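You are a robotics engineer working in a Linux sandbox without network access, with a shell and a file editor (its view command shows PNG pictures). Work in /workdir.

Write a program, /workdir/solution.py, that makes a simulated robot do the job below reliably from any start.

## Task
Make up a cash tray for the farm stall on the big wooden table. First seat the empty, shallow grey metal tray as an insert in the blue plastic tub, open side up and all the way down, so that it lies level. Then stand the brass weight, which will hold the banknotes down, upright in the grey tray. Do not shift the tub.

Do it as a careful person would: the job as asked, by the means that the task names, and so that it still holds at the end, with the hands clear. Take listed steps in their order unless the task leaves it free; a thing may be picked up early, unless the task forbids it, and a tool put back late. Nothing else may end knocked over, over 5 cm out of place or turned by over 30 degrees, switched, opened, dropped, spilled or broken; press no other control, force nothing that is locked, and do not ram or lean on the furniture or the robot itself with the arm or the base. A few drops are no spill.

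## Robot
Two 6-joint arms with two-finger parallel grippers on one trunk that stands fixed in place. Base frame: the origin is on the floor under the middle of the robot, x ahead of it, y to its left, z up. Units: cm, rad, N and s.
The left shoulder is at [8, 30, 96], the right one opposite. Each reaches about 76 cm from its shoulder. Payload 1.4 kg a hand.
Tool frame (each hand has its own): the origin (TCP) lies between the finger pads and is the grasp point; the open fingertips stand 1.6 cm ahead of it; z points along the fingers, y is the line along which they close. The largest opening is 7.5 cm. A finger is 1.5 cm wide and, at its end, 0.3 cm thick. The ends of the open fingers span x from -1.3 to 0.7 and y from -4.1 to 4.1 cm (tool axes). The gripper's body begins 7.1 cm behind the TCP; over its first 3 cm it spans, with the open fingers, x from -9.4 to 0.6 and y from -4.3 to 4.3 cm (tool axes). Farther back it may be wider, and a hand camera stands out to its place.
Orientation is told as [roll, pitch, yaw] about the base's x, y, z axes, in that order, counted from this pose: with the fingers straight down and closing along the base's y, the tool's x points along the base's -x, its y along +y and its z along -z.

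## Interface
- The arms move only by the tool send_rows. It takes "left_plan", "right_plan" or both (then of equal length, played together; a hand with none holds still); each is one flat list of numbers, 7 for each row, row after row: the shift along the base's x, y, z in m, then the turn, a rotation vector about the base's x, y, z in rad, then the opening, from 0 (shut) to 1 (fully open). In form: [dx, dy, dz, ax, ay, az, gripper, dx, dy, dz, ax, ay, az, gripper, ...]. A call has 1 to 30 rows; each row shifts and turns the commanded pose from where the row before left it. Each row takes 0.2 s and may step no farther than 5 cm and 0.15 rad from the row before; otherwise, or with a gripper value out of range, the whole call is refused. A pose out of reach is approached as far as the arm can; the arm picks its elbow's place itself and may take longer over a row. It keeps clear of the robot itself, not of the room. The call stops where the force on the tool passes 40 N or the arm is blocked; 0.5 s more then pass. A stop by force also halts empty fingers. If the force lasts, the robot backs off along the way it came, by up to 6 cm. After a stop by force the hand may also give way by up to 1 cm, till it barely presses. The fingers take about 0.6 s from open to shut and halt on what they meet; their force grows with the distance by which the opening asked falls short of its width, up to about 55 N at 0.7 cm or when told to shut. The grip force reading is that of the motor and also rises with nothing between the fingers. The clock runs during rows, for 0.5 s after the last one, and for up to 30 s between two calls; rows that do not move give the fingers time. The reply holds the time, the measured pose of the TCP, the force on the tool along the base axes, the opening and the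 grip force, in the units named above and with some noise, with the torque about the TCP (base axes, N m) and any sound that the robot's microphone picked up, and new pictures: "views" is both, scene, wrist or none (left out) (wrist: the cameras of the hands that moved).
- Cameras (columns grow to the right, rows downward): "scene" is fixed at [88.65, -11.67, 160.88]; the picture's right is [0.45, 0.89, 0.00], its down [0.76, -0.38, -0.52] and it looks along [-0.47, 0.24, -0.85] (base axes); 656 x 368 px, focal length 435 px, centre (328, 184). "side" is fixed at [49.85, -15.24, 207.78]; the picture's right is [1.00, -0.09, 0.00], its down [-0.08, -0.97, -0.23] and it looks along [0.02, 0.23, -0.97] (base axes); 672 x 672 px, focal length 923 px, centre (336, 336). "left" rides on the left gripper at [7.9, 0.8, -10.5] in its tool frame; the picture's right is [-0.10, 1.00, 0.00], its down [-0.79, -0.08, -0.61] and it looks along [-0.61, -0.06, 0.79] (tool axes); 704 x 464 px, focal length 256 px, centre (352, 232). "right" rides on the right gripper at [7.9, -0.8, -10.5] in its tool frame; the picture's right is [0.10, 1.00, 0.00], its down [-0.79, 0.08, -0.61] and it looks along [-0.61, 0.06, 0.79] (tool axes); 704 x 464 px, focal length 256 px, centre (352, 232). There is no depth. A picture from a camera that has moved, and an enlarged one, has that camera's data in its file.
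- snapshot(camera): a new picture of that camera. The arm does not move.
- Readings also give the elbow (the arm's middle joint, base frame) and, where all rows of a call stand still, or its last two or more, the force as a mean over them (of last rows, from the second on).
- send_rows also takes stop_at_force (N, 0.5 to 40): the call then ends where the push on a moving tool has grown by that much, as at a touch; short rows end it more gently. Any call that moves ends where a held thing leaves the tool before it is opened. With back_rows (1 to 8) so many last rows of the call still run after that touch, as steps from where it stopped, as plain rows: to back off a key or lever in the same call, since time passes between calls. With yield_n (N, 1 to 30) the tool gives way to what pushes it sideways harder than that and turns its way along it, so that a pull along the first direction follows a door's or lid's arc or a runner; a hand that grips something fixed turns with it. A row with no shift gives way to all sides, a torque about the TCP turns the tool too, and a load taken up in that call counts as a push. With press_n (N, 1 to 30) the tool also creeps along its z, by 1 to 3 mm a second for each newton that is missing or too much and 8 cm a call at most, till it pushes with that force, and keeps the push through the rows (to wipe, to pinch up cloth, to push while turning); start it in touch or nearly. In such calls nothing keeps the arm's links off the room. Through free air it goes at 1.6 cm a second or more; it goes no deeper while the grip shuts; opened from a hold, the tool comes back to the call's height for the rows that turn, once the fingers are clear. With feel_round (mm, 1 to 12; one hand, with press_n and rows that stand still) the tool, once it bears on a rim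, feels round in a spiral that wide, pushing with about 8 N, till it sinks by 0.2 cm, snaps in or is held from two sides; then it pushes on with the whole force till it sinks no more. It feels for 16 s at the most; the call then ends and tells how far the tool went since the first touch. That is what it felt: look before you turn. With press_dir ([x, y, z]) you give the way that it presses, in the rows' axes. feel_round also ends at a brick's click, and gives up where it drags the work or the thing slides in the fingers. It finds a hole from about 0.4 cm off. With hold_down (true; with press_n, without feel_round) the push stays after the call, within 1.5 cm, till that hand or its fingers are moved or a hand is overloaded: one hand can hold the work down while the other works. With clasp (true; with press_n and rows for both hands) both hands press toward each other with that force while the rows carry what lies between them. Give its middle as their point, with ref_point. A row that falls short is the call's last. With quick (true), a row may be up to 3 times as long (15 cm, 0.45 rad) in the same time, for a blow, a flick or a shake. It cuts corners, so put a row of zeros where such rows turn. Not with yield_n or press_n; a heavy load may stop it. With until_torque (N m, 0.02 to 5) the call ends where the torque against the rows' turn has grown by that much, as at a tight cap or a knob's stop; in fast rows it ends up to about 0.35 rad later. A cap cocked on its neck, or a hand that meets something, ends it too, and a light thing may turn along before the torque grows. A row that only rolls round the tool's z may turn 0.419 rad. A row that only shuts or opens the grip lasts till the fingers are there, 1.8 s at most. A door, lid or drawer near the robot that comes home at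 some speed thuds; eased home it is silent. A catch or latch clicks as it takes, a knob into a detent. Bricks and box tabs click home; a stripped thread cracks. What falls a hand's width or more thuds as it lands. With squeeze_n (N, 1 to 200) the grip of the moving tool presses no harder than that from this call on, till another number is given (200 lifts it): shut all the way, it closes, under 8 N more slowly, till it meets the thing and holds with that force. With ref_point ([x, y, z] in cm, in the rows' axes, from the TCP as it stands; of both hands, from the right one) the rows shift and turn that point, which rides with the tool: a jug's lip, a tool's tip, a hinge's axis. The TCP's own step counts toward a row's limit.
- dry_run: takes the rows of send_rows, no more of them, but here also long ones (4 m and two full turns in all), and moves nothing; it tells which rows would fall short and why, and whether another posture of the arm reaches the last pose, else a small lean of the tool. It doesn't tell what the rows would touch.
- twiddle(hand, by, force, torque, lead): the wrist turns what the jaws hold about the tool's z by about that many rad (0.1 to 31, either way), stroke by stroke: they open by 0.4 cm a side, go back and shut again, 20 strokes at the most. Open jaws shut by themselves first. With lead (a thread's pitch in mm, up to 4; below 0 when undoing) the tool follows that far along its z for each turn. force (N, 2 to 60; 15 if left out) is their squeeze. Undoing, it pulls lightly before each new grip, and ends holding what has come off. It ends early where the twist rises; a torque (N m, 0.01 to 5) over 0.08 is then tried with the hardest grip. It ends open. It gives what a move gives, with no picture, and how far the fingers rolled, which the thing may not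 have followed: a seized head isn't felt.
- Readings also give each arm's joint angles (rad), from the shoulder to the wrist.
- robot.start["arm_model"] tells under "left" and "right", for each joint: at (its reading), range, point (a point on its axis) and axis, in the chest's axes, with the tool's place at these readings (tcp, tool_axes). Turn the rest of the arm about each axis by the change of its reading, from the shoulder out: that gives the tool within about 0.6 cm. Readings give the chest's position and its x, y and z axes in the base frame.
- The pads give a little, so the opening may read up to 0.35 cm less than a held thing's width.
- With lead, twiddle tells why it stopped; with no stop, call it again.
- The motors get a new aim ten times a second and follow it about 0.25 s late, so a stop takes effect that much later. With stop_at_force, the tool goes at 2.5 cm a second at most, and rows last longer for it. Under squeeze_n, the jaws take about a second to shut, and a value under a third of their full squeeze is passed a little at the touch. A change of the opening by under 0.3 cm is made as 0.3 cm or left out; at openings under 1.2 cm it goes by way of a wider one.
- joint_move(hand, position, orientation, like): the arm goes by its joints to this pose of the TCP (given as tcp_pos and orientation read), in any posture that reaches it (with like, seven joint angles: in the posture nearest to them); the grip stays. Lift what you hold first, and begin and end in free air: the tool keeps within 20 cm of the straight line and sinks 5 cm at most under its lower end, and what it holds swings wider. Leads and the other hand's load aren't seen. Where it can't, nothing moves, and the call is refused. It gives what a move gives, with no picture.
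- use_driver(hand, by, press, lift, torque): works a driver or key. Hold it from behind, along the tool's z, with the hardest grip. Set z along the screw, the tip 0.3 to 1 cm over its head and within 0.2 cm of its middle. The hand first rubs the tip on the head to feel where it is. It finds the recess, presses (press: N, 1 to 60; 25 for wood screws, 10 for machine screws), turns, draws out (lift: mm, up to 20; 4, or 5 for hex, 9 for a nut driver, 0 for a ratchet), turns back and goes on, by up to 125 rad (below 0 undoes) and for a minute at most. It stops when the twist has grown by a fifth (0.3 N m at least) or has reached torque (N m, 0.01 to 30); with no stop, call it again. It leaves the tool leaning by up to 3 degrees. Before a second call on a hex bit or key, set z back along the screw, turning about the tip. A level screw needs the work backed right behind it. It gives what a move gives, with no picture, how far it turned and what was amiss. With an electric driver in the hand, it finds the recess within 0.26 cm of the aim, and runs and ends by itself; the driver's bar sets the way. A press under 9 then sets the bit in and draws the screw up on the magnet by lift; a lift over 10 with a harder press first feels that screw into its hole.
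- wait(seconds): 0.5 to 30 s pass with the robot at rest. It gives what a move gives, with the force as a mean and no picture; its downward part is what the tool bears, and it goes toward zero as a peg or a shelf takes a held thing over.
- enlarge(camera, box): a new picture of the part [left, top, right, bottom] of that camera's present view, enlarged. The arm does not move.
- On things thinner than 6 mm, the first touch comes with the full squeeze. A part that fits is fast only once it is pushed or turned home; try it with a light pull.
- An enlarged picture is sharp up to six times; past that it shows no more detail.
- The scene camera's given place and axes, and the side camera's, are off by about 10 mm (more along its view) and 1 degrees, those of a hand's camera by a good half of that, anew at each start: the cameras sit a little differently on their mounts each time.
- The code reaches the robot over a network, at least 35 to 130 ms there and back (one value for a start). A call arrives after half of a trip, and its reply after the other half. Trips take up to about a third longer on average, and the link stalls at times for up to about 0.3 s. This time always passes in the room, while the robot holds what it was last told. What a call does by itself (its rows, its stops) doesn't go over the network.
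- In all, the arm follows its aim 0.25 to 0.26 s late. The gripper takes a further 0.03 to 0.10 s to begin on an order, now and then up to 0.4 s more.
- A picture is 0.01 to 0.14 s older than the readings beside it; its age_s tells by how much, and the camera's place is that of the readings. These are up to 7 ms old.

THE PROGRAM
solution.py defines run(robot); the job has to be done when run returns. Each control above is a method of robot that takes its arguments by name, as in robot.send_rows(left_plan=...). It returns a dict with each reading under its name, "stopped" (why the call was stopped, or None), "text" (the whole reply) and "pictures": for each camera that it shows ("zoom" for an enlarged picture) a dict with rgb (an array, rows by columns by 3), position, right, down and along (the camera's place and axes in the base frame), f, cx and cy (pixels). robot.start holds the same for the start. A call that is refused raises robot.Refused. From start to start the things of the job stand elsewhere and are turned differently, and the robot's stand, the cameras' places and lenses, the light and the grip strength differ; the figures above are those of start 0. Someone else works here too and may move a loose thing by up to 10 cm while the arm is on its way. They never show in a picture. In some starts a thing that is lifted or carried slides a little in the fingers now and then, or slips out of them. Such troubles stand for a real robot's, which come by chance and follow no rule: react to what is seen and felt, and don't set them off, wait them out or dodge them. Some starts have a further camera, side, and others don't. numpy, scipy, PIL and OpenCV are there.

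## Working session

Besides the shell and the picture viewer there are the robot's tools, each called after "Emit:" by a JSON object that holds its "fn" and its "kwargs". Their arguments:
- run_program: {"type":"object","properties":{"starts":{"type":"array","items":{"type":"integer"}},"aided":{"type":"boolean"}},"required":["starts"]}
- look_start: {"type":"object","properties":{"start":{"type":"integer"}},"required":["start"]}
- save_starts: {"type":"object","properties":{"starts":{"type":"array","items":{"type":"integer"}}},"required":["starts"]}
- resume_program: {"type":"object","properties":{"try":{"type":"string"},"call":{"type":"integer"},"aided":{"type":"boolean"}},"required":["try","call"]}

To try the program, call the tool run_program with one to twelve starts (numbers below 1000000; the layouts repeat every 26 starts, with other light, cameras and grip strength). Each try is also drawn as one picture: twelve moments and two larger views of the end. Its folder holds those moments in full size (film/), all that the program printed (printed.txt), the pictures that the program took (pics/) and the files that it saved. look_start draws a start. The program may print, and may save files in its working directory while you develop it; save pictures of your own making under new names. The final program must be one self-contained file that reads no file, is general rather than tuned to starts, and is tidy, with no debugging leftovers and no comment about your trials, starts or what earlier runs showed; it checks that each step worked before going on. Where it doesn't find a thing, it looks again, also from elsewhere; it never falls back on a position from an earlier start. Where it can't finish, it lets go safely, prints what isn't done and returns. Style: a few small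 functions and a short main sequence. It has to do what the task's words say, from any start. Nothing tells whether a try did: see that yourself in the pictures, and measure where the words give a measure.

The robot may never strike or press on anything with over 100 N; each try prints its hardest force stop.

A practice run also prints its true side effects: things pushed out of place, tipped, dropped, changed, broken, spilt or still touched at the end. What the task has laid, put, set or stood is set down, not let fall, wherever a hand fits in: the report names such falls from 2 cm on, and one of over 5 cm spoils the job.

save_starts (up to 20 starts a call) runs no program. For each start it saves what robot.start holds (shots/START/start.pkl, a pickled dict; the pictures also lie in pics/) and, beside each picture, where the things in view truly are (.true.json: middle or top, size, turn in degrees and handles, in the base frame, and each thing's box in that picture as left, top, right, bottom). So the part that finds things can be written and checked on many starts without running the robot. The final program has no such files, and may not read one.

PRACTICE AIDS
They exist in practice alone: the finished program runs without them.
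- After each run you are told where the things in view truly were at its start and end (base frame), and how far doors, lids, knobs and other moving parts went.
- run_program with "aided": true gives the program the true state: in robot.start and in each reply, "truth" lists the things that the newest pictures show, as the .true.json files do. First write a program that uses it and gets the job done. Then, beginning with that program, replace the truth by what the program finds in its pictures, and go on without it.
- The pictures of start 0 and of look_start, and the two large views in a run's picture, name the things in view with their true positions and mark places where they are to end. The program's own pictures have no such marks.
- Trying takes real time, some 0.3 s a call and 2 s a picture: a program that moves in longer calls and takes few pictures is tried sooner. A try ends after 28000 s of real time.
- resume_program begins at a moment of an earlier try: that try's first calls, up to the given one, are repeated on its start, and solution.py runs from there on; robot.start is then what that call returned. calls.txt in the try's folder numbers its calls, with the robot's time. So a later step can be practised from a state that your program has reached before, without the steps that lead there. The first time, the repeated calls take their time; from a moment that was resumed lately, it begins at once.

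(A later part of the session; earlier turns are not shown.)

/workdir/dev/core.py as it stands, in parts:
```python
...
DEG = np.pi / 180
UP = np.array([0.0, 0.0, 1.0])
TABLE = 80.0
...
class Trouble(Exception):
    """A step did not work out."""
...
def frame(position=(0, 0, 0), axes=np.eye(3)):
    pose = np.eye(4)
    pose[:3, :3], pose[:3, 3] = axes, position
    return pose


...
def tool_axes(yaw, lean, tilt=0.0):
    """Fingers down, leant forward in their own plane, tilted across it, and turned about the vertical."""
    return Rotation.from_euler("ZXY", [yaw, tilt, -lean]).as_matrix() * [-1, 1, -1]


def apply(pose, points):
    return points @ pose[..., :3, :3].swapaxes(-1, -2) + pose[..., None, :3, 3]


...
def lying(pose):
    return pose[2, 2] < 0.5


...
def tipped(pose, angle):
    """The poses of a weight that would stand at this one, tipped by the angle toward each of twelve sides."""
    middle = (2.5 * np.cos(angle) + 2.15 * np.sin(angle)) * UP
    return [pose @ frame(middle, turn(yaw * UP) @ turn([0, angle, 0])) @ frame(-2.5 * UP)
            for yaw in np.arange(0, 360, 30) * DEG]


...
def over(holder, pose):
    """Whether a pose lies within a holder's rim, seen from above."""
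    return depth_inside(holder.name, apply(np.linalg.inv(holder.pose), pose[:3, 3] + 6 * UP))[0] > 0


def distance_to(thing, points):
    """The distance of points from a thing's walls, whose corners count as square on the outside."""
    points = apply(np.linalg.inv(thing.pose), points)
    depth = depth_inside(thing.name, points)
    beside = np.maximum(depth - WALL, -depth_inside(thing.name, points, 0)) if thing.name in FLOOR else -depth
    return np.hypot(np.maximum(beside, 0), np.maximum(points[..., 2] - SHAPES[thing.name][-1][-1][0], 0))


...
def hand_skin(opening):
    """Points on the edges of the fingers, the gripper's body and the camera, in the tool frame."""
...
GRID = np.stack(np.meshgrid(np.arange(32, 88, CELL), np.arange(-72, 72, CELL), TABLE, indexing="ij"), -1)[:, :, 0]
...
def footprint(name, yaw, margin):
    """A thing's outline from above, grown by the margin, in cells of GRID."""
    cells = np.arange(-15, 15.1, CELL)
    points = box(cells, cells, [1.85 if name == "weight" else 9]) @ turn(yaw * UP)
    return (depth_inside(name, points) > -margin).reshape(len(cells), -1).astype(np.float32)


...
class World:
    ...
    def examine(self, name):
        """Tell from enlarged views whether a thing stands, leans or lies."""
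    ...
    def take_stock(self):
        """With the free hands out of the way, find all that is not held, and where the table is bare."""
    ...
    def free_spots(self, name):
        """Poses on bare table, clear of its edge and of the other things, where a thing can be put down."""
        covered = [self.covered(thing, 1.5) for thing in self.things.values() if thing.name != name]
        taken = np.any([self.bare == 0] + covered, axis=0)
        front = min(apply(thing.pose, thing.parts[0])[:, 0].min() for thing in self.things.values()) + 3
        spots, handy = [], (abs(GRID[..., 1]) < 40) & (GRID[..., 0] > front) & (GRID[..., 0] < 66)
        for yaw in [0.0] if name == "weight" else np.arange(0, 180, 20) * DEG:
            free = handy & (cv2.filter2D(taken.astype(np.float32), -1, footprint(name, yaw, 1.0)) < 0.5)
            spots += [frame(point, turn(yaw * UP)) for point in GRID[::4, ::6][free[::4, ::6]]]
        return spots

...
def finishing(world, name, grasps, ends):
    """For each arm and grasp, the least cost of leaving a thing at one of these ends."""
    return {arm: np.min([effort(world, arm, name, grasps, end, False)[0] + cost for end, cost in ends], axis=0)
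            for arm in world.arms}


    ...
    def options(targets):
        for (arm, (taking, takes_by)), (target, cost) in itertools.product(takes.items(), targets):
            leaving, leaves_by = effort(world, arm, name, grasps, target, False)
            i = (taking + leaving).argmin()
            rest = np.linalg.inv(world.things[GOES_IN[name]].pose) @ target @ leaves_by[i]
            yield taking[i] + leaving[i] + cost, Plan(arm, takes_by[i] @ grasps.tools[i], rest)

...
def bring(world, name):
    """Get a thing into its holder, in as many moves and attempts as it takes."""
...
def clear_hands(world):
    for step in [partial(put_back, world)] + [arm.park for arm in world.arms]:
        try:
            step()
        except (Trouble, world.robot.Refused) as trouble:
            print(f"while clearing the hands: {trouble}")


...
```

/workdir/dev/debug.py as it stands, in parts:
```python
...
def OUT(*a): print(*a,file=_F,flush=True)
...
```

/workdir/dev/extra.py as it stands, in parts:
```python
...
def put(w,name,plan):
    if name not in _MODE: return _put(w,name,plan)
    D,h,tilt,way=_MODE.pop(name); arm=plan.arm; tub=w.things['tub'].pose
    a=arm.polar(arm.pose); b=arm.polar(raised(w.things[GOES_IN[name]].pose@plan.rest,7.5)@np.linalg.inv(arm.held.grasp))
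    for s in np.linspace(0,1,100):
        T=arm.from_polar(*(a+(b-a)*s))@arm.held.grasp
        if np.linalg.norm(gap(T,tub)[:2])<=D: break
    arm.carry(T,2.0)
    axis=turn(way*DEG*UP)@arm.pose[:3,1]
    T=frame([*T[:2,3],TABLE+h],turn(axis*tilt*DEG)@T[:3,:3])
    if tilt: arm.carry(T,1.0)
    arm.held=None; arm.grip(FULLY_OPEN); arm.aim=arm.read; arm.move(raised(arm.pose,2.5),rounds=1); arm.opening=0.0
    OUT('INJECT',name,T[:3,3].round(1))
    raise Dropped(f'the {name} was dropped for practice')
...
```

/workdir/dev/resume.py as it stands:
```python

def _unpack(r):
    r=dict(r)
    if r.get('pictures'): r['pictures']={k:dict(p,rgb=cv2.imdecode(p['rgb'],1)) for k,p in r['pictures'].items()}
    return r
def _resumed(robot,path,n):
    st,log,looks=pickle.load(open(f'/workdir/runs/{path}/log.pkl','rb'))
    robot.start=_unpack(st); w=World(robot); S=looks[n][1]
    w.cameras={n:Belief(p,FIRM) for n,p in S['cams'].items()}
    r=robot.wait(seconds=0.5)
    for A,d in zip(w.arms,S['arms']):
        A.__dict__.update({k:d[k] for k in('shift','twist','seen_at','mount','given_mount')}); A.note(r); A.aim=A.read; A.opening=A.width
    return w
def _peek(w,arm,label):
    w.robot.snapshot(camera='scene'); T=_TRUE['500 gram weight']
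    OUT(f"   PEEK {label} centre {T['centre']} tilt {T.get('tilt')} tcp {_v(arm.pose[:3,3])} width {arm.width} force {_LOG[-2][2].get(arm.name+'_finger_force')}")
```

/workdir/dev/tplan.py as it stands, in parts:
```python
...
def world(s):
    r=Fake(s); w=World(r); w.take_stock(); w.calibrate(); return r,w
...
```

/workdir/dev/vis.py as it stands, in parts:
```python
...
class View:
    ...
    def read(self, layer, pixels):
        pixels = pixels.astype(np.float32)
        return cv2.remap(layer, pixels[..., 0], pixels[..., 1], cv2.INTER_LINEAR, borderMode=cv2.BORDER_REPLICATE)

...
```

```bash
cd /workdir; diff dev/core_015.py dev/core.py; ls runs
```

```text
29d28
< KNOB = np.array([0.0, 0.0, 5.55])
118a118,124
> def tipped(pose, angle):
>     """The poses of a weight that would stand at this one, tipped by the angle toward each of twelve sides."""
>     middle = (2.5 * np.cos(angle) + 2.15 * np.sin(angle)) * UP
>     return [pose @ frame(middle, turn(yaw * UP) @ turn([0, angle, 0])) @ frame(-2.5 * UP)
>             for yaw in np.arange(0, 360, 30) * DEG]
> 
> 
190a197,204
>     def foot(self, pose):
>         """The height of the thing's lowest point at this pose."""
>         return apply(pose, self.parts[0])[:, 2].min()
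> 
>     def lifted(self, pose):
>         """This pose of the thing, brought to the height for carrying."""
>         return raised(pose, CARRY - self.foot(pose))
> 
270d283
<     axes = [turn(yaw * UP)[:, 0] for yaw in np.arange(0, 360, 30 if name == "weight" else 90) * DEG]
272c285,286
<         return [pose @ frame(2.15 * UP, turn(90 * DEG * axis)) @ frame(-2.5 * UP) for axis in axes]
---
>         return tipped(pose, 90 * DEG)
>     axes = np.array([(1, 0, 0), (0, 1, 0), (-1, 0, 0), (0, -1, 0)])
494c508
<     def send(self, aims, **options):
---
>     def send(self, aims):
500c514
<             reply = self.robot.send_rows(**{self.name + "_plan": [float(value) for value in rows]}, **options)
---
>             reply = self.robot.send_rows(**{self.name + "_plan": [float(value) for value in rows]})
531c545
<     def grip(self, opening, squeeze=200):
---
>     def grip(self, opening):
533c547
<         self.send([self.aim] * 2, squeeze_n=squeeze)
---
>         self.send([self.aim] * 2)
555c569
<             self.carry(raised(pose, CARRY - pose[2, 3]), pace=1.5)
---
>             self.carry(self.held.lifted(pose), pace=1.5)
788,789d801
<     if name == "knob":
<         return [(frame(axes=turn(roll * DEG * UP)), (roll / 20) ** 2) for roll in range(-20, 21, 5)]
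808,813d819
< def knob_pinch(yaw, lean):
<     """A fingertip grasp of the lying weight's knob; the yaw counts from where its top points."""
<     axes = turn([0, -90 * DEG, 0]) @ tool_axes(yaw, lean)
<     return frame(KNOB - 0.9 * axes[:, 2], axes)
< 
< 
823,825c829,831
<     "knob": make_grasps("knob", [
<         (knob_pinch(yaw, lean * DEG), ((lean - best) / 25) ** 2)
<         for yaw, least, best in ((0, 0, 10), (np.pi, 36, 42)) for lean in range(least, 50, 6)]),
---
>     "lying weight": make_grasps("weight", [
>         (frame(2.1 * UP, tool_axes(0, lean + end * 90 * DEG)), 0.8 * (lean - 10 * DEG) ** 2)
>         for end in (1, -1) for lean in np.arange(-30, 51, 5) * DEG]),
830,831c836,837
<     """The fingers open less inside the tub, and for the knob of a lying weight."""
<     if over(world.things["tub"], pose) or lying(pose):
---
>     """The fingers open less inside the tub."""
>     if over(world.things["tub"], pose):
838,839c844,846
<     tools = pose @ grasps.ways @ grasps.tools[:, None]
<     low, high = (arm.margin(arm.as_read(raised(tools, height))) for height in (0, CARRY - pose[2, 3]))
---
>     tools, opening = pose @ grasps.ways @ grasps.tools[:, None], opening_at(world, name, pose, taking)
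>     foot = world.things[name].foot(pose)
>     low, high = (arm.margin(arm.as_read(raised(tools, height))) for height in (0, CARRY - foot))
844a852
>     fit &= apply(tools, box((-0.8, 0.6), (-opening / 2, opening / 2), [1.6]))[..., 2].min(-1) > foot + 0.2
846c854
<     points = apply(tools[fit], hand_skin(opening_at(world, name, pose, taking)))
---
>     points = apply(tools[fit], hand_skin(opening))
865,868c873,882
< def stopovers(world, name, finish):
<     """Spots on the table where a thing may be grasped anew, with the cost of going on from there."""
<     for spot in world.free_spots(name):
<         cost = min((effort(world, arm, name, GRASPS[name], spot, True)[0] + finish[arm]).min() for arm in world.arms)
---
> def finishing(world, name, grasps, ends):
>     """For each arm and grasp, the least cost of leaving a thing at one of these ends."""
>     return {arm: np.min([effort(world, arm, name, grasps, end, False)[0] + cost for end, cost in ends], axis=0)
>             for arm in world.arms}
> 
> 
> def stopovers(world, name, grasps, spots, finish):
>     """The spots where a thing may be grasped anew, with the cost of going on from there."""
>     for spot in spots:
>         cost = min((effort(world, arm, name, grasps, spot, True)[0] + finish[arm]).min() for arm in world.arms)
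872a887,897
> def stage(world, name):
>     """The grasps, ends and stopover spots for a thing. A lying weight is first to be left so that it tips upright."""
>     grasps, ends, spots = GRASPS[name], goals(world, name), world.free_spots(name)
>     if not lying(world.things[name].pose):
>         return grasps, ends, spots
>     spots = spots[::len(spots) // 40 + 1]
>     upright = stopovers(world, name, grasps, spots, finishing(world, name, grasps, ends))
>     ends = [(pose, cost) for spot, cost in upright for pose in tipped(spot, 20 * DEG)]
>     return GRASPS["lying weight"], ends, [pose for spot in spots for pose in tipped(spot, 90 * DEG)]
> 
> 
874,877c899,900
<     """The best next move for a thing, held or not: straight to its goal, or else to a stopover."""
<     thing, ends = world.things[name], goals(world, name)
<     finish = {arm: np.min([effort(world, arm, name, GRASPS[name], end, False)[0] + cost for end, cost in ends], axis=0)
<               for arm in world.arms}
---
>     """The best next move for a thing, held or not: straight to its end, or else to a stopover."""
>     thing, (all_grasps, ends, spots) = world.things[name], stage(world, name)
882c905
<         grasps = GRASPS[name]
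---
>         grasps = all_grasps
892c915
<     best = min(options(ends), key=itemgetter(0))
---
>     best, finish = min(options(ends), key=itemgetter(0)), finishing(world, name, all_grasps, ends)
894c917
<         best = min([best, *options(stopovers(world, name, finish))], key=itemgetter(0))
---
>         best = min([best, *options(stopovers(world, name, all_grasps, spots, finish))], key=itemgetter(0))
900,911d922
< def plan_standing_up(world):
<     """The best grasp of the lying weight's knob."""
<     options = []
<     for arm in world.arms:
<         costs, ways = effort(world, arm, "weight", GRASPS["knob"], world.things["weight"].pose, True)
<         options += [(cost, Plan(arm, take, None)) for cost, take in zip(costs, ways @ GRASPS["knob"].tools)]
<     cost, plan = min(options, key=itemgetter(0))
<     if cost == np.inf:
<         raise Trouble("no grasp takes the lying weight")
<     return plan
< 
< 
914c925
< def seize(world, name, plan, squeeze=200):
---
> def seize(world, name, plan):
927c938
<     arm.grip(0, squeeze)
---
>     arm.grip(0)
934,946d944
< def stand_up(world):
<     """Pinch the lying weight lightly by its knob and lift that, so that it swings upright, and set it on its foot."""
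<     plan, pose = plan_standing_up(world), world.things["weight"].pose
<     seize(world, "weight", plan, squeeze=7)
<     arm, start = plan.arm, plan.arm.pose
<     for back, up, rounds in ((0.3, 1.0, 4), (1.3, 2.6, 3), (3.3, 4.4, 5), (3.3, 3.4, 3)):
<         arm.move(frame(up * UP - back * pose[:3, 2]) @ start, rounds=rounds)
<     arm.glide(raised(arm.read, -0.3), pace=0.7)
<     arm.release(JAWS["weight"].parting)
<     world.take_stock()
<     world.examine("weight")
< 
< 
954c952
<     arm.carry(raised(arm.origin, CARRY - arm.origin[2, 3]))
---
>     arm.carry(arm.held.lifted(arm.origin))
967c965
<     foot = apply(holder.pose @ plan.rest, thing.parts[0])[:, 2].min()
---
>     foot = thing.foot(holder.pose @ plan.rest)
979c977
<     thing.pose, thing.sigma = standing(rest, floor), LOOSE
---
>     thing.pose, thing.sigma = rest if lying(rest) else standing(rest, floor), LOOSE
1008c1006
<     for _ in range(12):
---
>     for _ in range(16):
1012,1019c1010,1014
<             if not world.busy and world.in_place(name) and owed <= 0:
<                 return
<             if name == "weight" and lying(world.things[name].pose):
<                 stand_up(world)
<             else:
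<                 if not world.busy:
<                     pick(world, name, plan_move(world, name))
<                 put(world, name, plan_move(world, name))
---
>             if not world.busy:
>                 if world.in_place(name) and owed <= 0:
>                     return
>                 pick(world, name, plan_move(world, name))
>             put(world, name, plan_move(world, name))
002_start0
004_start0
005_start1
005_start10
005_start32
005_start4
005_start5
005_start7
005_start8
005_start9
006_start0
007_start1
008_start0
008_start10
008_start11
008_start12
008_start2
008_start3
008_start4
008_start5
008_start6
008_start7
008_start8
008_start9
009_start7
010_start0
010_start11
010_start12
010_start2
010_start3
010_start7
011_start26
011_start27
011_start28
011_start29
011_start30
011_start31
011_start32
011_start33
011_start34
011_start35
011_start36
011_start37
012_start36
013_start34
013_start52
013_start53
013_start54
013_start55
013_start64
014_start27
014_start31
014_start32
014_start33
014_start35
014_start36
015_start38
015_start56
015_start57
015_start58
015_start59
015_start60
015_start61
015_start62
015_start63
015_start78
015_start79
015_start80
016_start61
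```

```bash
cd /workdir; python3 - <<'E'
import re
s=open('dev/core.py').read()
s=s.replace('''    points = apply(tools[fit], hand_skin(opening))
    room = [distance_to(thing, points).min(1) for thing in world.things.values() if thing.name != name]
    room = np.min(room + [points[:, -14:, 2].min(1) - TABLE - 0.3], axis=0)
''','''    skin = hand_skin(opening)
    points = apply(tools[fit], skin)
    room = [distance_to(thing, points).min(1) for thing in world.things.values() if thing.name != name]
    room = np.min(room + [(points[..., 2] - TABLE - 0.3)[:, skin[:, 2] < -3].min(1)], axis=0)
''')
s=s.replace('''        (frame(2.1 * UP, tool_axes(0, lean + end * 90 * DEG)), 0.8 * (lean - 10 * DEG) ** 2)
        for end in (1, -1) for lean in np.arange(-30, 51, 5) * DEG]),
''','''        (frame(2.1 * UP, tool_axes(0, lean + end * 90 * DEG)) @ frame(-short * UP), lean ** 2 + 2 * short)
        for end in (1, -1) for lean in np.arange(-32, 51, 8) * DEG for short in (0, 0.7)]),
''')
s=s.replace('''    """The fingers open less inside the tub."""
    if over(world.things["tub"], pose):''','''    """The fingers open less inside the tub and for a lying weight."""
    if over(world.things["tub"], pose) or lying(pose):''')
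s=s.replace('''    ends = [(pose, cost) for spot, cost in upright for pose in tipped(spot, 20 * DEG)]''','''    ends = [(pose, cost) for spot, cost in upright for pose in tipped(spot, 25 * DEG)]''')
open('dev/core.py','w').write(s)
E
export OMP_NUM_THREADS=1; (python3 dev/tlie.py 1 out 7 > /tmp/o1.txt 2>&1 &) ; python3 dev/tlie.py 2 in 7 > /tmp/o2.txt 2>&1; sleep 20; cat /tmp/o1.txt; echo; cat /tmp/o2.txt
```

```text
1 [51. -8.] knob toward 119.0
     left r=56.8 yaw=-21 lean=32 m=6.0 -> left r=43.9 yaw=-104 lean=-33 m=11.0 tilt 25 at [50. 32.] (9s,5s)
1 [ 46. -10.] knob toward 48.0
     right r=47.0 yaw=21 lean=16 m=7.6 -> right r=42.5 yaw=-99 lean=16 m=6.5 tilt 90 at [ 48. -22.] (11s,6s)
     right r=42.5 yaw=-99 lean=-16 m=10.6 -> right r=49.2 yaw=-21 lean=49 m=17.9 tilt 25 at [ 51. -12.] (9s,5s)
10 [52. -7.] knob toward -89.0
     right r=50.7 yaw=-114 lean=-16 m=4.7 -> right r=44.7 yaw=12 lean=49 m=23.2 tilt 25 at [ 49. -39.] (11s,6s)
10 [46. -9.] knob toward 58.0
     right r=46.8 yaw=29 lean=16 m=7.6 -> right r=42.5 yaw=-99 lean=16 m=6.5 tilt 90 at [ 48. -22.] (13s,7s)
     right r=42.5 yaw=-99 lean=-16 m=10.6 -> right r=44.7 yaw=12 lean=49 m=23.2 tilt 25 at [ 49. -39.] (10s,5s)
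7 [ 64. -18.] knob toward -169.0
     right r=57.6 yaw=-1 lean=40 m=7.4 -> right r=46.8 yaw=-109 lean=-25 m=7.8 tilt 25 at [ 51. -40.] (9s,5s)
7 [ 50. -13.] knob toward -52.0
     right r=47.8 yaw=-71 lean=-16 m=4.4 -> right r=46.2 yaw=11 lean=49 m=21.7 tilt 25 at [ 51. -39.] (9s,5s)
9 [ 55. -15.] knob toward -176.0
     right r=49.5 yaw=-13 lean=24 m=8.6 -> right r=42.9 yaw=-108 lean=-41 m=10.6 tilt 25 at [ 47. -40.] (9s,5s)
9 [ 54. -20.] knob toward -64.0
     right r=50.0 yaw=106 lean=-16 m=4.8 -> right r=42.4 yaw=-98 lean=-16 m=10.5 tilt 90 at [ 48. -27.] (12s,7s)
     right r=42.4 yaw=82 lean=-16 m=7.7 -> right r=42.8 yaw=12 lean=49 m=25.0 tilt 25 at [ 47. -39.] (9s,5s)
12 [ 57. -25.] knob toward -70.0
     right r=51.3 yaw=106 lean=24 m=2.0 -> right r=46.7 yaw=-108 lean=-41 m=9.1 tilt 25 at [ 51. -40.] (12s,5s)
12 [ 52. -18.] knob toward -49.0
     FAIL
4 [ 56. -23.] knob toward 3.0
     right r=52.1 yaw=-5 lean=24 m=6.4 -> right r=54.0 yaw=94 lean=24 m=2.8 tilt 90 at [ 60. -36.] (7s,5s)
     right r=54.0 yaw=93 lean=-16 m=3.1 -> right r=57.3 yaw=9 lean=49 m=10.9 tilt 25 at [ 59. -10.] (7s,3s)
4 [ 61. -17.] knob toward 102.0
     FAIL
5 [ 47. -10.] knob toward -12.0
     right r=47.3 yaw=-37 lean=16 m=7.0 -> right r=44.1 yaw=-94 lean=16 m=7.9 tilt 90 at [ 50. -24.] (12s,7s)
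     right r=44.1 yaw=-94 lean=-16 m=8.2 -> right r=44.7 yaw=12 lean=49 m=23.1 tilt 25 at [ 49. -39.] (8s,5s)
5 [54. -8.] knob toward 153.0
     FAIL

2 [60.  1.] knob toward 174.0
     left r=59.6 yaw=23 lean=40 m=4.4 -> left r=46.1 yaw=-104 lean=-25 m=9.6 tilt 25 at [52. 32.] (7s,4s)
2 [58.  1.] knob toward -88.0
     left r=60.3 yaw=-58 lean=48 m=4.1 -> left r=45.9 yaw=87 lean=48 m=4.7 tilt 90 at [52. 31.] (10s,6s)
     left r=46.1 yaw=87 lean=-16 m=5.0 -> left r=46.7 yaw=11 lean=49 m=21.3 tilt 25 at [51. 21.] (8s,4s)
10 [60.  3.] knob toward 149.0
     left r=57.3 yaw=-5 lean=40 m=7.0 -> left r=44.0 yaw=-104 lean=-25 m=10.0 tilt 25 at [50. 32.] (10s,6s)
10 [55. 11.] knob toward -56.0
     left r=54.6 yaw=-34 lean=32 m=5.3 -> left r=44.1 yaw=87 lean=32 m=8.1 tilt 90 at [50. 30.] (15s,8s)
     left r=44.1 yaw=87 lean=-16 m=6.8 -> left r=44.7 yaw=12 lean=49 m=23.2 tilt 25 at [49. 21.] (10s,6s)
7 [56.  0.] knob toward -71.0
     left r=59.3 yaw=-39 lean=48 m=2.2 -> left r=45.9 yaw=87 lean=48 m=4.7 tilt 90 at [52. 30.] (12s,7s)
     left r=46.1 yaw=87 lean=-16 m=4.9 -> left r=48.3 yaw=-42 lean=49 m=15.7 tilt 25 at [51. 16.] (9s,5s)
7 [56.  6.] knob toward -94.0
     left r=55.8 yaw=-67 lean=24 m=3.3 -> left r=46.0 yaw=-95 lean=24 m=6.5 tilt 90 at [52. 35.] (13s,7s)
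     left r=46.1 yaw=-94 lean=-16 m=6.3 -> left r=48.3 yaw=-42 lean=49 m=15.7 tilt 25 at [51. 16.] (9s,5s)
0 [60. 14.] knob toward 5.0
     left r=57.3 yaw=21 lean=40 m=4.9 -> left r=49.9 yaw=-88 lean=40 m=6.6 tilt 90 at [56. 30.] (14s,8s)
     left r=49.9 yaw=93 lean=24 m=6.8 -> left r=49.8 yaw=116 lean=-41 m=5.4 tilt 25 at [55. 34.] (10s,5s)
0 [63. 19.] knob toward -56.0
     left r=59.1 yaw=-44 lean=40 m=5.5 -> left r=49.9 yaw=-88 lean=40 m=6.6 tilt 90 at [56. 30.] (12s,7s)
     left r=49.9 yaw=93 lean=24 m=6.8 -> left r=49.8 yaw=116 lean=-41 m=5.4 tilt 25 at [55. 34.] (9s,5s)
6 [63.  8.] knob toward 170.0
     left r=59.3 yaw=11 lean=40 m=5.5 -> left r=52.0 yaw=112 lean=-27 m=6.1 tilt 25 at [58. 31.] (8s,4s)
6 [64. 12.] knob toward 162.0
     left r=58.4 yaw=-0 lean=40 m=6.5 -> left r=52.0 yaw=112 lean=-27 m=6.1 tilt 25 at [58. 31.] (8s,4s)
9 [55.  3.] knob toward 33.0
     left r=56.8 yaw=-119 lean=-16 m=2.2 -> left r=42.0 yaw=-85 lean=-16 m=12.7 tilt 90 at [48. 25.] (12s,7s)
     left r=42.1 yaw=95 lean=-16 m=10.1 -> left r=41.9 yaw=4 lean=49 m=26.2 tilt 25 at [47. 27.] (9s,5s)
9 [55.  1.] knob toward 154.0
     left r=54.3 yaw=5 lean=32 m=7.2 -> left r=42.1 yaw=105 lean=-33 m=11.1 tilt 25 at [48. 28.] (8s,4s)
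12 [ 53. -12.] knob toward 32.0
     right r=52.3 yaw=10 lean=24 m=5.7 -> right r=46.1 yaw=-94 lean=24 m=5.5 tilt 90 at [ 52. -24.] (10s,6s)
     right r=46.1 yaw=-94 lean=-16 m=6.2 -> right r=46.7 yaw=11 lean=49 m=21.2 tilt 25 at [ 51. -39.] (7s,4s)
12 [ 58. -10.] knob toward -176.0
     right r=53.6 yaw=-17 lean=32 m=7.5 -> right r=46.8 yaw=-109 lean=-33 m=8.6 tilt 25 at [ 51. -40.] (8s,4s)
```

```bash
cd /workdir; python3 - <<'E'
s=open('dev/core.py').read()
s=s.replace('''        spots, handy = [], (abs(GRID[..., 1]) < 40) & (GRID[..., 0] > front) & (GRID[..., 0] < 66)
        for yaw in [0.0] if name == "weight" else np.arange(0, 180, 20) * DEG:
            free = handy & (cv2.filter2D(taken.astype(np.float32), -1, footprint(name, yaw, 1.0)) < 0.5)
''','''        spots, handy = [], (abs(GRID[..., 1]) < 40) & (GRID[..., 0] > front) & (GRID[..., 0] < 66)
        yaws, margin = ([0.0], 3.0) if name == "weight" else (np.arange(0, 180, 20) * DEG, 1.0)
        for yaw in yaws:
            free = handy & (cv2.filter2D(taken.astype(np.float32), -1, footprint(name, yaw, margin)) < 0.5)
''')
s=s.replace('''    best, finish = min(options(ends), key=itemgetter(0)), finishing(world, name, all_grasps, ends)
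''','''    if not ends:
        raise Trouble(f"there is no room to stand the {name} up")
    best, finish = min(options(ends), key=itemgetter(0)), finishing(world, name, all_grasps, ends)
''')
open('dev/core.py','w').write(s)
s=open('dev/extra.py').read()
s=s.replace(' arm.aim=arm.read;','')
open('dev/extra.py','w').write(s)
E
cat > dev/exp1.py <<'E'

def _run(robot):
    w=_resumed(robot,'015_start61',14)
    w.take_stock(); w.examine('weight')
    try: bring(w,'weight')
    except Trouble as e: OUT('TROUBLE',e)
    clear_hands(w)
E
cat dev/core.py dev/debug.py dev/resume.py dev/exp1.py > solution.py; python3 -m py_compile solution.py
```

```text
(no output)
```

Emit:
{"fn": "resume_program", "kwargs": {"try": "015_start61", "call": 129, "aided": true}}

```text
start 61: the program ran to its end; ended at 298 s after 150 calls; force stops 0; side effects: none; picture: runs/017_start61/film.png
truly, at the start (base frame, cm): nut catch tray middle [57.7, 26.0, 81.0], turned 155.0 degrees; blue tray top [55.4, 2.6, 80.4], turned 176.0 degrees; 500 gram weight middle [56.7, -23.7, 83.0], turned -128.0 degrees; plastic tub middle [55.4, 2.6, 82.7], turned 176.0 degrees
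truly, at the end (base frame, cm): nut catch tray middle [56.0, 2.6, 81.4], turned 86.0 degrees; blue tray top [55.4, 2.6, 80.4], turned 176.0 degrees; 500 gram weight middle [56.0, 2.7, 83.8], turned 125.0 degrees
the weight is not where it was; looking again
```

```bash
cd /workdir; cat runs/017_start61/out.txt | cut -c1-190
```

```text
FIND call 3 tub [55.70 2.13 80.00] yaw -3.8 tilt 0.0 | err [0.30 -0.47 0.00] yaw 0.2 T tilt None
FIND call 3 tray [56.75 2.09 80.40] yaw -2.0 tilt 0.0 | err [0.85 -0.51 0.00] yaw 2.0 T tilt 0
FIND call 3 weight [54.68 -21.07 80.00] yaw 0.1 tilt 0.0 | err [1.28 -1.07 0.75] yaw -38.9 T tilt 90
EXAMINE call 5 weight [55.85 -22.69 82.15] yaw 128.7 tilt 90.0 | err [0.60 -0.39 -0.05] yaw 89.7 T tilt 90 axis [-0.63 0.78 0.00] cpu 0.9
PLAN weight call 5 right tcp [0.0 0.0 2.1] r=49.3 yaw,lean,tilt=[118 -16 0] m=3.2 -> rest [-4.4 -41.3 0.5] tip 25 cpu 7.1
   move right z=91.0 calls 1 err [-0.28 -0.07 0.04][0.3 -0.2 -0.8] lead [0.28 0.07 -0.04][-0.3 0.2 0.8] m 3.2
   move right z=89.7 calls 2 err [-0.10 -0.03 -0.34][-0.2 0.3 0.3] lead [0.16 0.01 -0.04][-0.2 0.2 0.0] m 3.1
 LOOK 0 call 11 t=166.8 cpu 1.2 right tub:0.84/0.64/0.79 tray:0.68/0.00/0.61 weight:0.70/0.00/0.73 hand+[-0.35 -0.78 0.12][0.4 3.8 0.6] w=5.76
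      tray [56.48 2.11 80.40] yaw -3.2 tilt 0.0 | err [0.58 -0.49 0.00] yaw 0.8 T tilt 0
      weight [55.72 -22.72 82.15] yaw -74.9 tilt 90.0 | err [0.46 -0.43 -0.05] yaw 66.1 T tilt 90
   move right z=86.6 calls 3 err [-0.10 -0.08 -0.18][-0.1 0.1 0.1] lead [0.39 0.25 1.22][0.3 -1.2 0.2] m 3.8
 LOOK 1 call 17 t=171.0 cpu 1.2 right tub:0.86/0.67/0.71 tray:0.74/0.00/0.74 weight:0.71/0.00/0.72 hand+[0.07 -0.09 -0.10][-0.1 0.3 0.1] w=5.76
      tray [56.38 2.12 80.40] yaw -3.4 tilt 0.0 | err [0.48 -0.48 0.00] yaw 0.6 T tilt 0
      weight [55.66 -22.70 82.15] yaw -61.5 tilt 90.0 | err [0.39 -0.42 -0.05] yaw 79.5 T tilt 90
   move right z=82.1 calls 3 err [-0.09 -0.01 -0.25][-0.2 -0.0 0.0] lead [0.10 0.19 -0.04][-0.1 0.6 0.4] m 3.7
 LOOK 2 call 23 t=175.8 cpu 1.1 right tub:0.87/0.66/0.64 tray:0.75/0.00/0.54 weight:0.65/0.00/0.78 hand+[0.06 -0.04 0.06][0.2 -0.1 0.1] w=5.76
      tray [56.31 2.11 80.40] yaw -3.5 tilt 0.0 | err [0.41 -0.49 0.00] yaw 0.5 T tilt 0
      weight [55.69 -22.68 82.15] yaw -60.5 tilt 90.0 | err [0.42 -0.40 -0.05] yaw 80.5 T tilt 90
   move right z=82.1 calls 1 err [0.00 -0.01 0.05][-0.1 -0.1 0.1] lead [0.10 0.19 -0.15][-0.1 0.7 0.3] m 3.8
   grip 0 -> 4.23 drift [-0.02 -0.02 -0.07][-0.3 0.4 0.1] at z=82.13
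   move right z=83.1 calls 6 err [0.02 -0.01 -0.10][-0.0 0.2 0.0] lead [1.52 -0.23 3.33][-1.1 -5.2 -0.2] m 3.7
   move right z=85.6 calls 2 err [0.07 0.02 0.14][-0.1 -0.1 0.2] lead [1.53 -0.10 3.48][-0.7 -5.3 -0.4] m 3.7
 LOOK 3 call 36 t=186.4 cpu 1.2 right tub:0.87/0.62/0.70 tray:0.76/0.00/0.77 weight:0.58/0.00/0.77 hand+[-0.08 0.05 -0.09][-0.0 0.3 0.2] w=4.23
      tray [56.34 2.09 80.40] yaw -3.5 tilt 0.0 | err [0.44 -0.51 0.00] yaw 0.5 T tilt 0
      weight [55.80 -22.54 85.57] yaw -144.7 tilt 90.0 | err [0.41 -0.47 -0.03] yaw -4.7 T tilt 90
      grasp [-0.10 0.16 0.00][-0.2 0.2 0.5]
   move right z=90.3 calls 2 err [0.07 0.07 0.09][-0.1 0.1 0.0] lead [1.27 -0.25 3.59][-0.6 -5.5 -0.7] m 3.9
 LOOK 4 call 41 t=190.2 cpu 1.2 right tub:0.84/0.00/0.81 tray:0.70/0.00/0.67 weight:0.70/0.00/0.78 hand+[-0.05 0.03 -0.02][0.2 -0.2 -0.3] w=4.23
      tray [56.46 2.12 80.40] yaw -3.5 tilt 0.0 | err [0.56 -0.48 0.00] yaw 0.5 T tilt 0
      weight [55.71 -22.57 90.18] yaw 36.6 tilt 90.0 | err [0.34 -0.48 -0.12] yaw -2.4 T tilt 90
      grasp [-0.15 0.17 -0.01][-0.2 0.2 0.5]
PLAN weight call 41 right tcp [-0.2 0.2 2.1] r=49.1 yaw,lean,tilt=[119 -16 0] m=3.8 -> rest [-3.0 -41.4 0.5] tip 25 cpu 3.9 r=46.5 yaw,lean,tilt=[11 49 0] m=22.1
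   move right z=90.9 calls 4 err [-0.02 0.09 0.13][0.2 -0.3 0.2] lead [2.13 -0.23 3.67][-1.1 -7.2 0.1] m 18.5
 LOOK 5 call 48 t=205.8 cpu 0.4 right weight:0.68/0.32/0.79 hand+[-0.00 0.69 -0.46][0.3 0.3 -0.0] w=4.23
      weight [51.04 -38.18 88.60] yaw 0.3 tilt 25.1 | err [0.09 -0.70 -0.43] yaw 86.3 T tilt 27
      grasp [-0.25 0.15 -0.08][-0.2 0.2 0.5]
   move right z=88.9 calls 2 err [-0.05 0.07 -0.05][0.1 -0.0 -0.0] lead [2.17 -0.35 3.08][-1.7 -6.8 0.5] m 19.5
 LOOK 6 call 53 t=208.1 cpu 0.4 right weight:0.61/0.00/0.78 hand+[-0.06 0.01 -0.08][0.0 0.1 -0.1] w=4.23
      weight [50.83 -38.95 86.89] yaw -0.1 tilt 25.1 | err [0.08 -0.75 -0.44] yaw 85.9 T tilt 27
      grasp [-0.24 0.17 -0.09][-0.2 0.2 0.5]
   move right z=86.3 calls 1 err [0.07 -0.05 0.12][-0.2 -0.1 0.2] lead [2.18 -0.31 3.03][-1.5 -6.8 0.4] m 20.5
 LOOK 7 call 57 t=210.0 cpu 0.5 right weight:0.62/0.00/0.79 hand+[-0.10 0.09 -0.04][0.1 0.1 -0.1] w=4.23
      weight [50.89 -38.96 84.49] yaw 0.1 tilt 25.0 | err [-0.06 -0.65 -0.44] yaw 86.1 T tilt 27
      grasp [-0.22 0.17 -0.08][-0.2 0.1 0.5]
   move right z=84.5 calls 1 err [-0.04 0.00 0.01][-0.2 0.1 0.1] lead [2.30 -0.37 3.05][-1.4 -7.0 0.3] m 21.2
 LOOK 8 call 61 t=211.8 cpu 0.5 right weight:0.62/0.00/0.81 hand+[-0.06 0.07 -0.02][0.0 0.1 -0.0] w=4.23
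      weight [50.85 -38.92 82.61] yaw 0.1 tilt 25.2 | err [0.00 -0.61 -0.42] yaw 86.1 T tilt 27
      grasp [-0.23 0.15 -0.09][-0.2 0.2 0.5]
   move right z=83.0 calls 1 err [-0.01 0.03 0.10][-0.1 -0.2 0.2] lead [2.34 -0.43 2.96][-1.3 -6.9 0.1] m 21.6
   grip 7.5 -> 7.5 drift [0.22 -0.06 0.17][-0.2 -0.7 -0.1] at z=82.43
   move right z=83.8 calls 2 err [0.08 -0.02 0.17][-0.0 -0.2 -0.0] lead [0.43 -0.02 1.08][-0.2 -0.9 0.1] m 21.5
   move right z=89.8 calls 1 err [0.11 -0.04 -0.12][0.0 0.1 -0.0] lead [0.32 0.02 1.20][-0.2 -1.0 0.1] m 19.1
 LOOK 9 call 70 t=220.6 cpu 0.5 right weight:0.64/0.69/0.38 hand+[-0.01 0.04 0.05][-0.0 -0.0 -0.1] w=7.5
      weight [50.94 -39.00 80.00] yaw 0.0 tilt 0.0 | err [2.04 -1.20 -0.05] yaw -82.0 T tilt 0
PRINT the weight is not where it was; looking again
   move right z=91.0 calls 1 err [0.10 -0.04 0.04][-0.1 -0.0 -0.1] lead [0.23 0.02 1.11][-0.1 -0.9 0.3] m 18.4
   move right z=100.0 calls 2 err [-0.01 -0.07 0.46][-0.2 -0.5 0.2] lead [-0.05 0.14 0.23][-0.5 0.1 -0.8] m 7.5
FIND call 75 tub [55.67 2.14 80.00] yaw -3.8 tilt 0.0 | err [0.27 -0.46 0.00] yaw 0.2 T tilt None
FIND call 75 tray [56.71 2.06 80.40] yaw -2.1 tilt 0.0 | err [0.81 -0.54 0.00] yaw 1.9 T tilt 0
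FIND call 75 weight [49.44 -38.23 80.00] yaw 0.1 tilt 0.0 | err [0.54 -0.43 -0.05] yaw -81.9 T tilt 0
EXAMINE call 77 weight [49.60 -38.16 80.00] yaw 0.3 tilt 0.0 | err [0.70 -0.36 -0.05] yaw -81.7 T tilt 0 axis [0.00 0.00 1.00] cpu 0.8
PLAN weight call 77 right tcp [0.0 0.0 2.4] r=44.4 yaw,lean,tilt=[11 40 0] m=20.7 -> rest [-1.5 0.0 0.3] tip 0 cpu 0.2
   move right z=91.0 calls 1 err [-0.65 -0.16 -0.17][-0.4 0.4 -1.4] lead [0.53 0.25 0.41][-0.0 -0.6 0.5] m 17.2
   move right z=89.9 calls 1 err [0.12 0.04 0.06][0.1 -0.3 0.2] lead [0.41 0.22 0.35][-0.1 -0.3 0.3] m 17.2
 LOOK 10 call 82 t=231.2 cpu 0.5 right weight:0.71/0.44/0.54 hand+[0.33 0.09 0.58][-0.2 -0.5 -0.0] w=7.5
      weight [49.52 -38.17 80.00] yaw 0.4 tilt 0.0 | err [0.62 -0.37 -0.05] yaw -81.6 T tilt 0
   move right z=86.9 calls 3 err [-0.16 0.09 -0.28][0.0 0.3 0.2] lead [-0.00 0.08 0.08][0.0 0.5 -0.2] m 19.3
 LOOK 11 call 88 t=235.2 cpu 0.5 right weight:0.70/0.00/0.61 hand+[-0.00 0.18 0.08][-0.0 0.1 -0.1] w=7.5
      weight [49.49 -38.19 80.00] yaw 0.5 tilt 0.0 | err [0.59 -0.39 -0.05] yaw -81.5 T tilt 0
   move right z=82.4 calls 2 err [0.01 0.01 -0.03][-0.2 -0.0 -0.1] lead [-0.08 -0.02 -0.10][0.2 0.1 0.1] m 21.1
 LOOK 12 call 93 t=238.4 cpu 0.4 right weight:0.70/0.00/0.67 hand+[-0.01 0.18 0.04][-0.1 0.1 -0.1] w=7.5
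      weight [49.47 -38.14 80.00] yaw 0.6 tilt 0.0 | err [0.57 -0.34 -0.05] yaw -81.4 T tilt 0
   move right z=82.4 calls 0 err [0.02 0.14 0.00][-0.3 0.0 -0.3] lead [-0.02 -0.05 -0.06][0.2 0.1 0.2] m 21.1
   grip 0 -> 4.23 drift [0.02 -0.10 0.02][0.2 -0.0 -0.0] at z=82.43
   move right z=83.4 calls 6 err [-0.06 -0.01 -0.18][0.0 0.2 0.1] lead [2.36 -0.37 3.68][-1.5 -7.0 0.0] m 20.3
   move right z=85.9 calls 1 err [0.10 -0.04 -0.09][-0.0 -0.1 0.0] lead [2.26 -0.33 3.77][-1.5 -6.8 0.0] m 19.2
 LOOK 13 call 104 t=247.3 cpu 0.4 right weight:0.66/0.00/0.70 hand+[0.01 0.08 -0.11][0.0 0.1 -0.1] w=4.23
      weight [49.64 -38.21 83.33] yaw 0.6 tilt 0.1 | err [0.74 -0.31 0.18] yaw -81.4 T tilt 0
      grasp [-0.01 0.15 -0.00][-0.1 -0.0 -0.4]
   move right z=90.4 calls 3 err [0.13 -0.02 0.31][-0.1 -0.4 0.1] lead [1.62 -0.25 3.27][-1.0 -6.2 -0.1] m 17.5
 LOOK 14 call 110 t=251.2 cpu 0.4 right weight:0.67/0.00/0.68 hand+[-0.02 0.02 -0.05][0.0 0.0 -0.1] w=4.23
      weight [49.60 -38.14 88.26] yaw 0.7 tilt 0.4 | err [0.78 -0.24 0.11] yaw -81.3 T tilt 1
      grasp [-0.02 0.17 -0.01][-0.1 -0.0 -0.4]
PLAN weight call 110 right tcp [-0.0 0.2 2.4] r=44.3 yaw,lean,tilt=[11 40 -0] m=17.9 -> rest [-0.0 0.0 0.3] tip 0 cpu 0.1 r=59.9 yaw,lean,tilt=[13 40 -0] m=5.7
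   move right z=90.4 calls 2 err [0.05 0.02 0.03][-0.0 0.0 0.1] lead [1.47 1.12 3.43][3.1 -5.2 0.4] m 3.1
 LOOK 15 call 115 t=258.4 cpu 1.9 right tub:0.89/0.79/0.85 tray:0.72/0.59/0.51 weight:0.66/0.00/0.52 hand+[0.10 -0.65 -0.91][-3.2 0.8 -1.6] w=4.23
      tray [56.56 2.13 80.40] yaw -3.3 tilt 0.0 | err [0.66 -0.47 0.00] yaw 0.7 T tilt 0
      weight [56.56 0.98 86.96] yaw 44.3 tilt 3.4 | err [0.51 -0.35 0.00] yaw -80.7 T tilt 2
      grasp [0.37 0.20 0.18][-0.0 0.0 -0.4]
   move right z=90.6 calls 3 err [0.04 0.04 -0.07][0.2 0.3 -0.1] lead [1.15 1.36 5.46][4.6 -6.6 0.4] m 3.4
 LOOK 16 call 121 t=263.5 cpu 2.0 right tub:0.88/0.78/0.84 tray:0.73/0.66/0.53 weight:0.62/0.00/0.58 hand+[-0.01 -0.00 -0.14][-0.2 0.3 0.1] w=4.23
      tray [56.63 2.13 80.40] yaw -3.5 tilt 0.0 | err [0.73 -0.47 0.00] yaw 0.5 T tilt 0
      weight [56.57 2.17 87.73] yaw 44.7 tilt 0.5 | err [0.50 -0.43 -0.12] yaw -80.3 T tilt 3
      grasp [0.36 0.20 0.25][-0.0 0.0 -0.4]
   move right z=88.7 calls 3 err [-0.11 0.08 0.46][0.3 -0.3 0.0] lead [1.69 1.24 4.35][3.8 -6.2 0.3] m 4.1
 LOOK 17 call 127 t=268.5 cpu 1.9 right tub:0.89/0.79/0.82 tray:0.77/0.72/0.54 weight:0.40/0.00/0.60 hand+[0.02 -0.01 0.20][0.1 -0.0 0.0] w=4.23
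      tray [56.65 2.11 80.40] yaw -3.5 tilt 0.0 | err [0.75 -0.49 0.00] yaw 0.5 T tilt 0
      weight [56.59 2.20 86.74] yaw 44.6 tilt 0.5 | err [0.57 -0.42 -0.11] yaw -79.4 T tilt 4
      grasp [0.36 0.23 0.27][0.0 0.0 -0.4]
   move right z=86.2 calls 2 err [0.01 0.04 -0.06][0.1 -0.3 -0.1] lead [1.63 1.23 3.45][3.3 -5.4 0.4] m 5.2
 LOOK 18 call 132 t=272.9 cpu 1.9 right tub:0.88/0.80/0.68 tray:0.79/0.72/0.52 weight:0.44/0.00/0.53 hand+[0.05 0.02 0.09][-0.1 0.1 0.2] w=4.23
      tray [56.66 2.13 80.40] yaw -3.5 tilt 0.0 | err [0.76 -0.47 0.00] yaw 0.5 T tilt 0
      weight [56.72 2.19 83.55] yaw 44.6 tilt 0.2 | err [0.71 -0.41 -0.00] yaw -79.4 T tilt 4
      grasp [0.35 0.23 0.26][0.0 0.0 -0.4]
   move right z=84.4 calls 2 err [0.03 0.12 0.06][-0.0 -0.4 0.1] lead [1.57 1.19 3.08][3.3 -4.8 0.2] m 5.8
 LOOK 19 call 137 t=276.9 cpu 2.0 right tub:0.88/0.81/0.68 tray:0.77/0.70/0.55 weight:0.47/0.00/0.56 hand+[0.01 -0.06 0.01][0.0 -0.1 -0.1] w=4.23
      tray [56.69 2.12 80.40] yaw -3.5 tilt 0.0 | err [0.79 -0.48 0.00] yaw 0.5 T tilt 0
      weight [56.67 2.12 81.72] yaw 44.5 tilt 0.5 | err [0.75 -0.38 -0.13] yaw -79.5 T tilt 4
      grasp [0.43 0.24 0.31][0.1 0.0 -0.4]
   move right z=83.6 calls 2 err [-0.07 0.10 -0.10][-0.1 0.1 0.1] lead [1.72 1.25 3.29][3.4 -5.1 0.2] m 5.7
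   grip 5.8 -> 5.82 drift [-0.12 -0.09 -0.46][-0.1 0.1 0.1] at z=82.88
   move right z=84.8 calls 2 err [0.08 -0.01 -0.23][-0.2 0.5 0.2] lead [0.23 0.25 1.54][0.6 -1.1 -0.0] m 5.5
   move right z=90.8 calls 1 err [0.13 0.01 -0.21][0.2 -0.2 0.1] lead [0.10 0.24 1.71][0.4 -1.0 -0.1] m 3.8
 LOOK 20 call 147 t=288.3 cpu 1.9 right tub:0.89/0.78/0.83 tray:0.73/0.59/0.55 weight:0.71/0.00/0.66 hand+[-0.07 0.07 0.05][0.1 0.2 0.1] w=5.82
      tray [56.62 2.14 80.40] yaw -3.4 tilt 0.0 | err [0.62 -0.46 0.00] yaw 0.6 T tilt 0
      weight [56.43 2.28 80.77] yaw 44.6 tilt 1.3 | err [0.45 -0.49 -0.08] yaw -80.4 T tilt 0
   move right z=91.0 calls 1 err [0.04 0.04 -0.02][-0.0 -0.0 -0.0] lead [0.10 0.23 1.52][0.4 -1.0 -0.1] m 3.7
   move right z=100.0 calls 2 err [-0.20 0.16 -0.00][0.2 0.1 -0.2] lead [0.04 0.04 0.26][-0.3 -0.1 -0.0] m 8.1
END clock 298.2 calls 150
```

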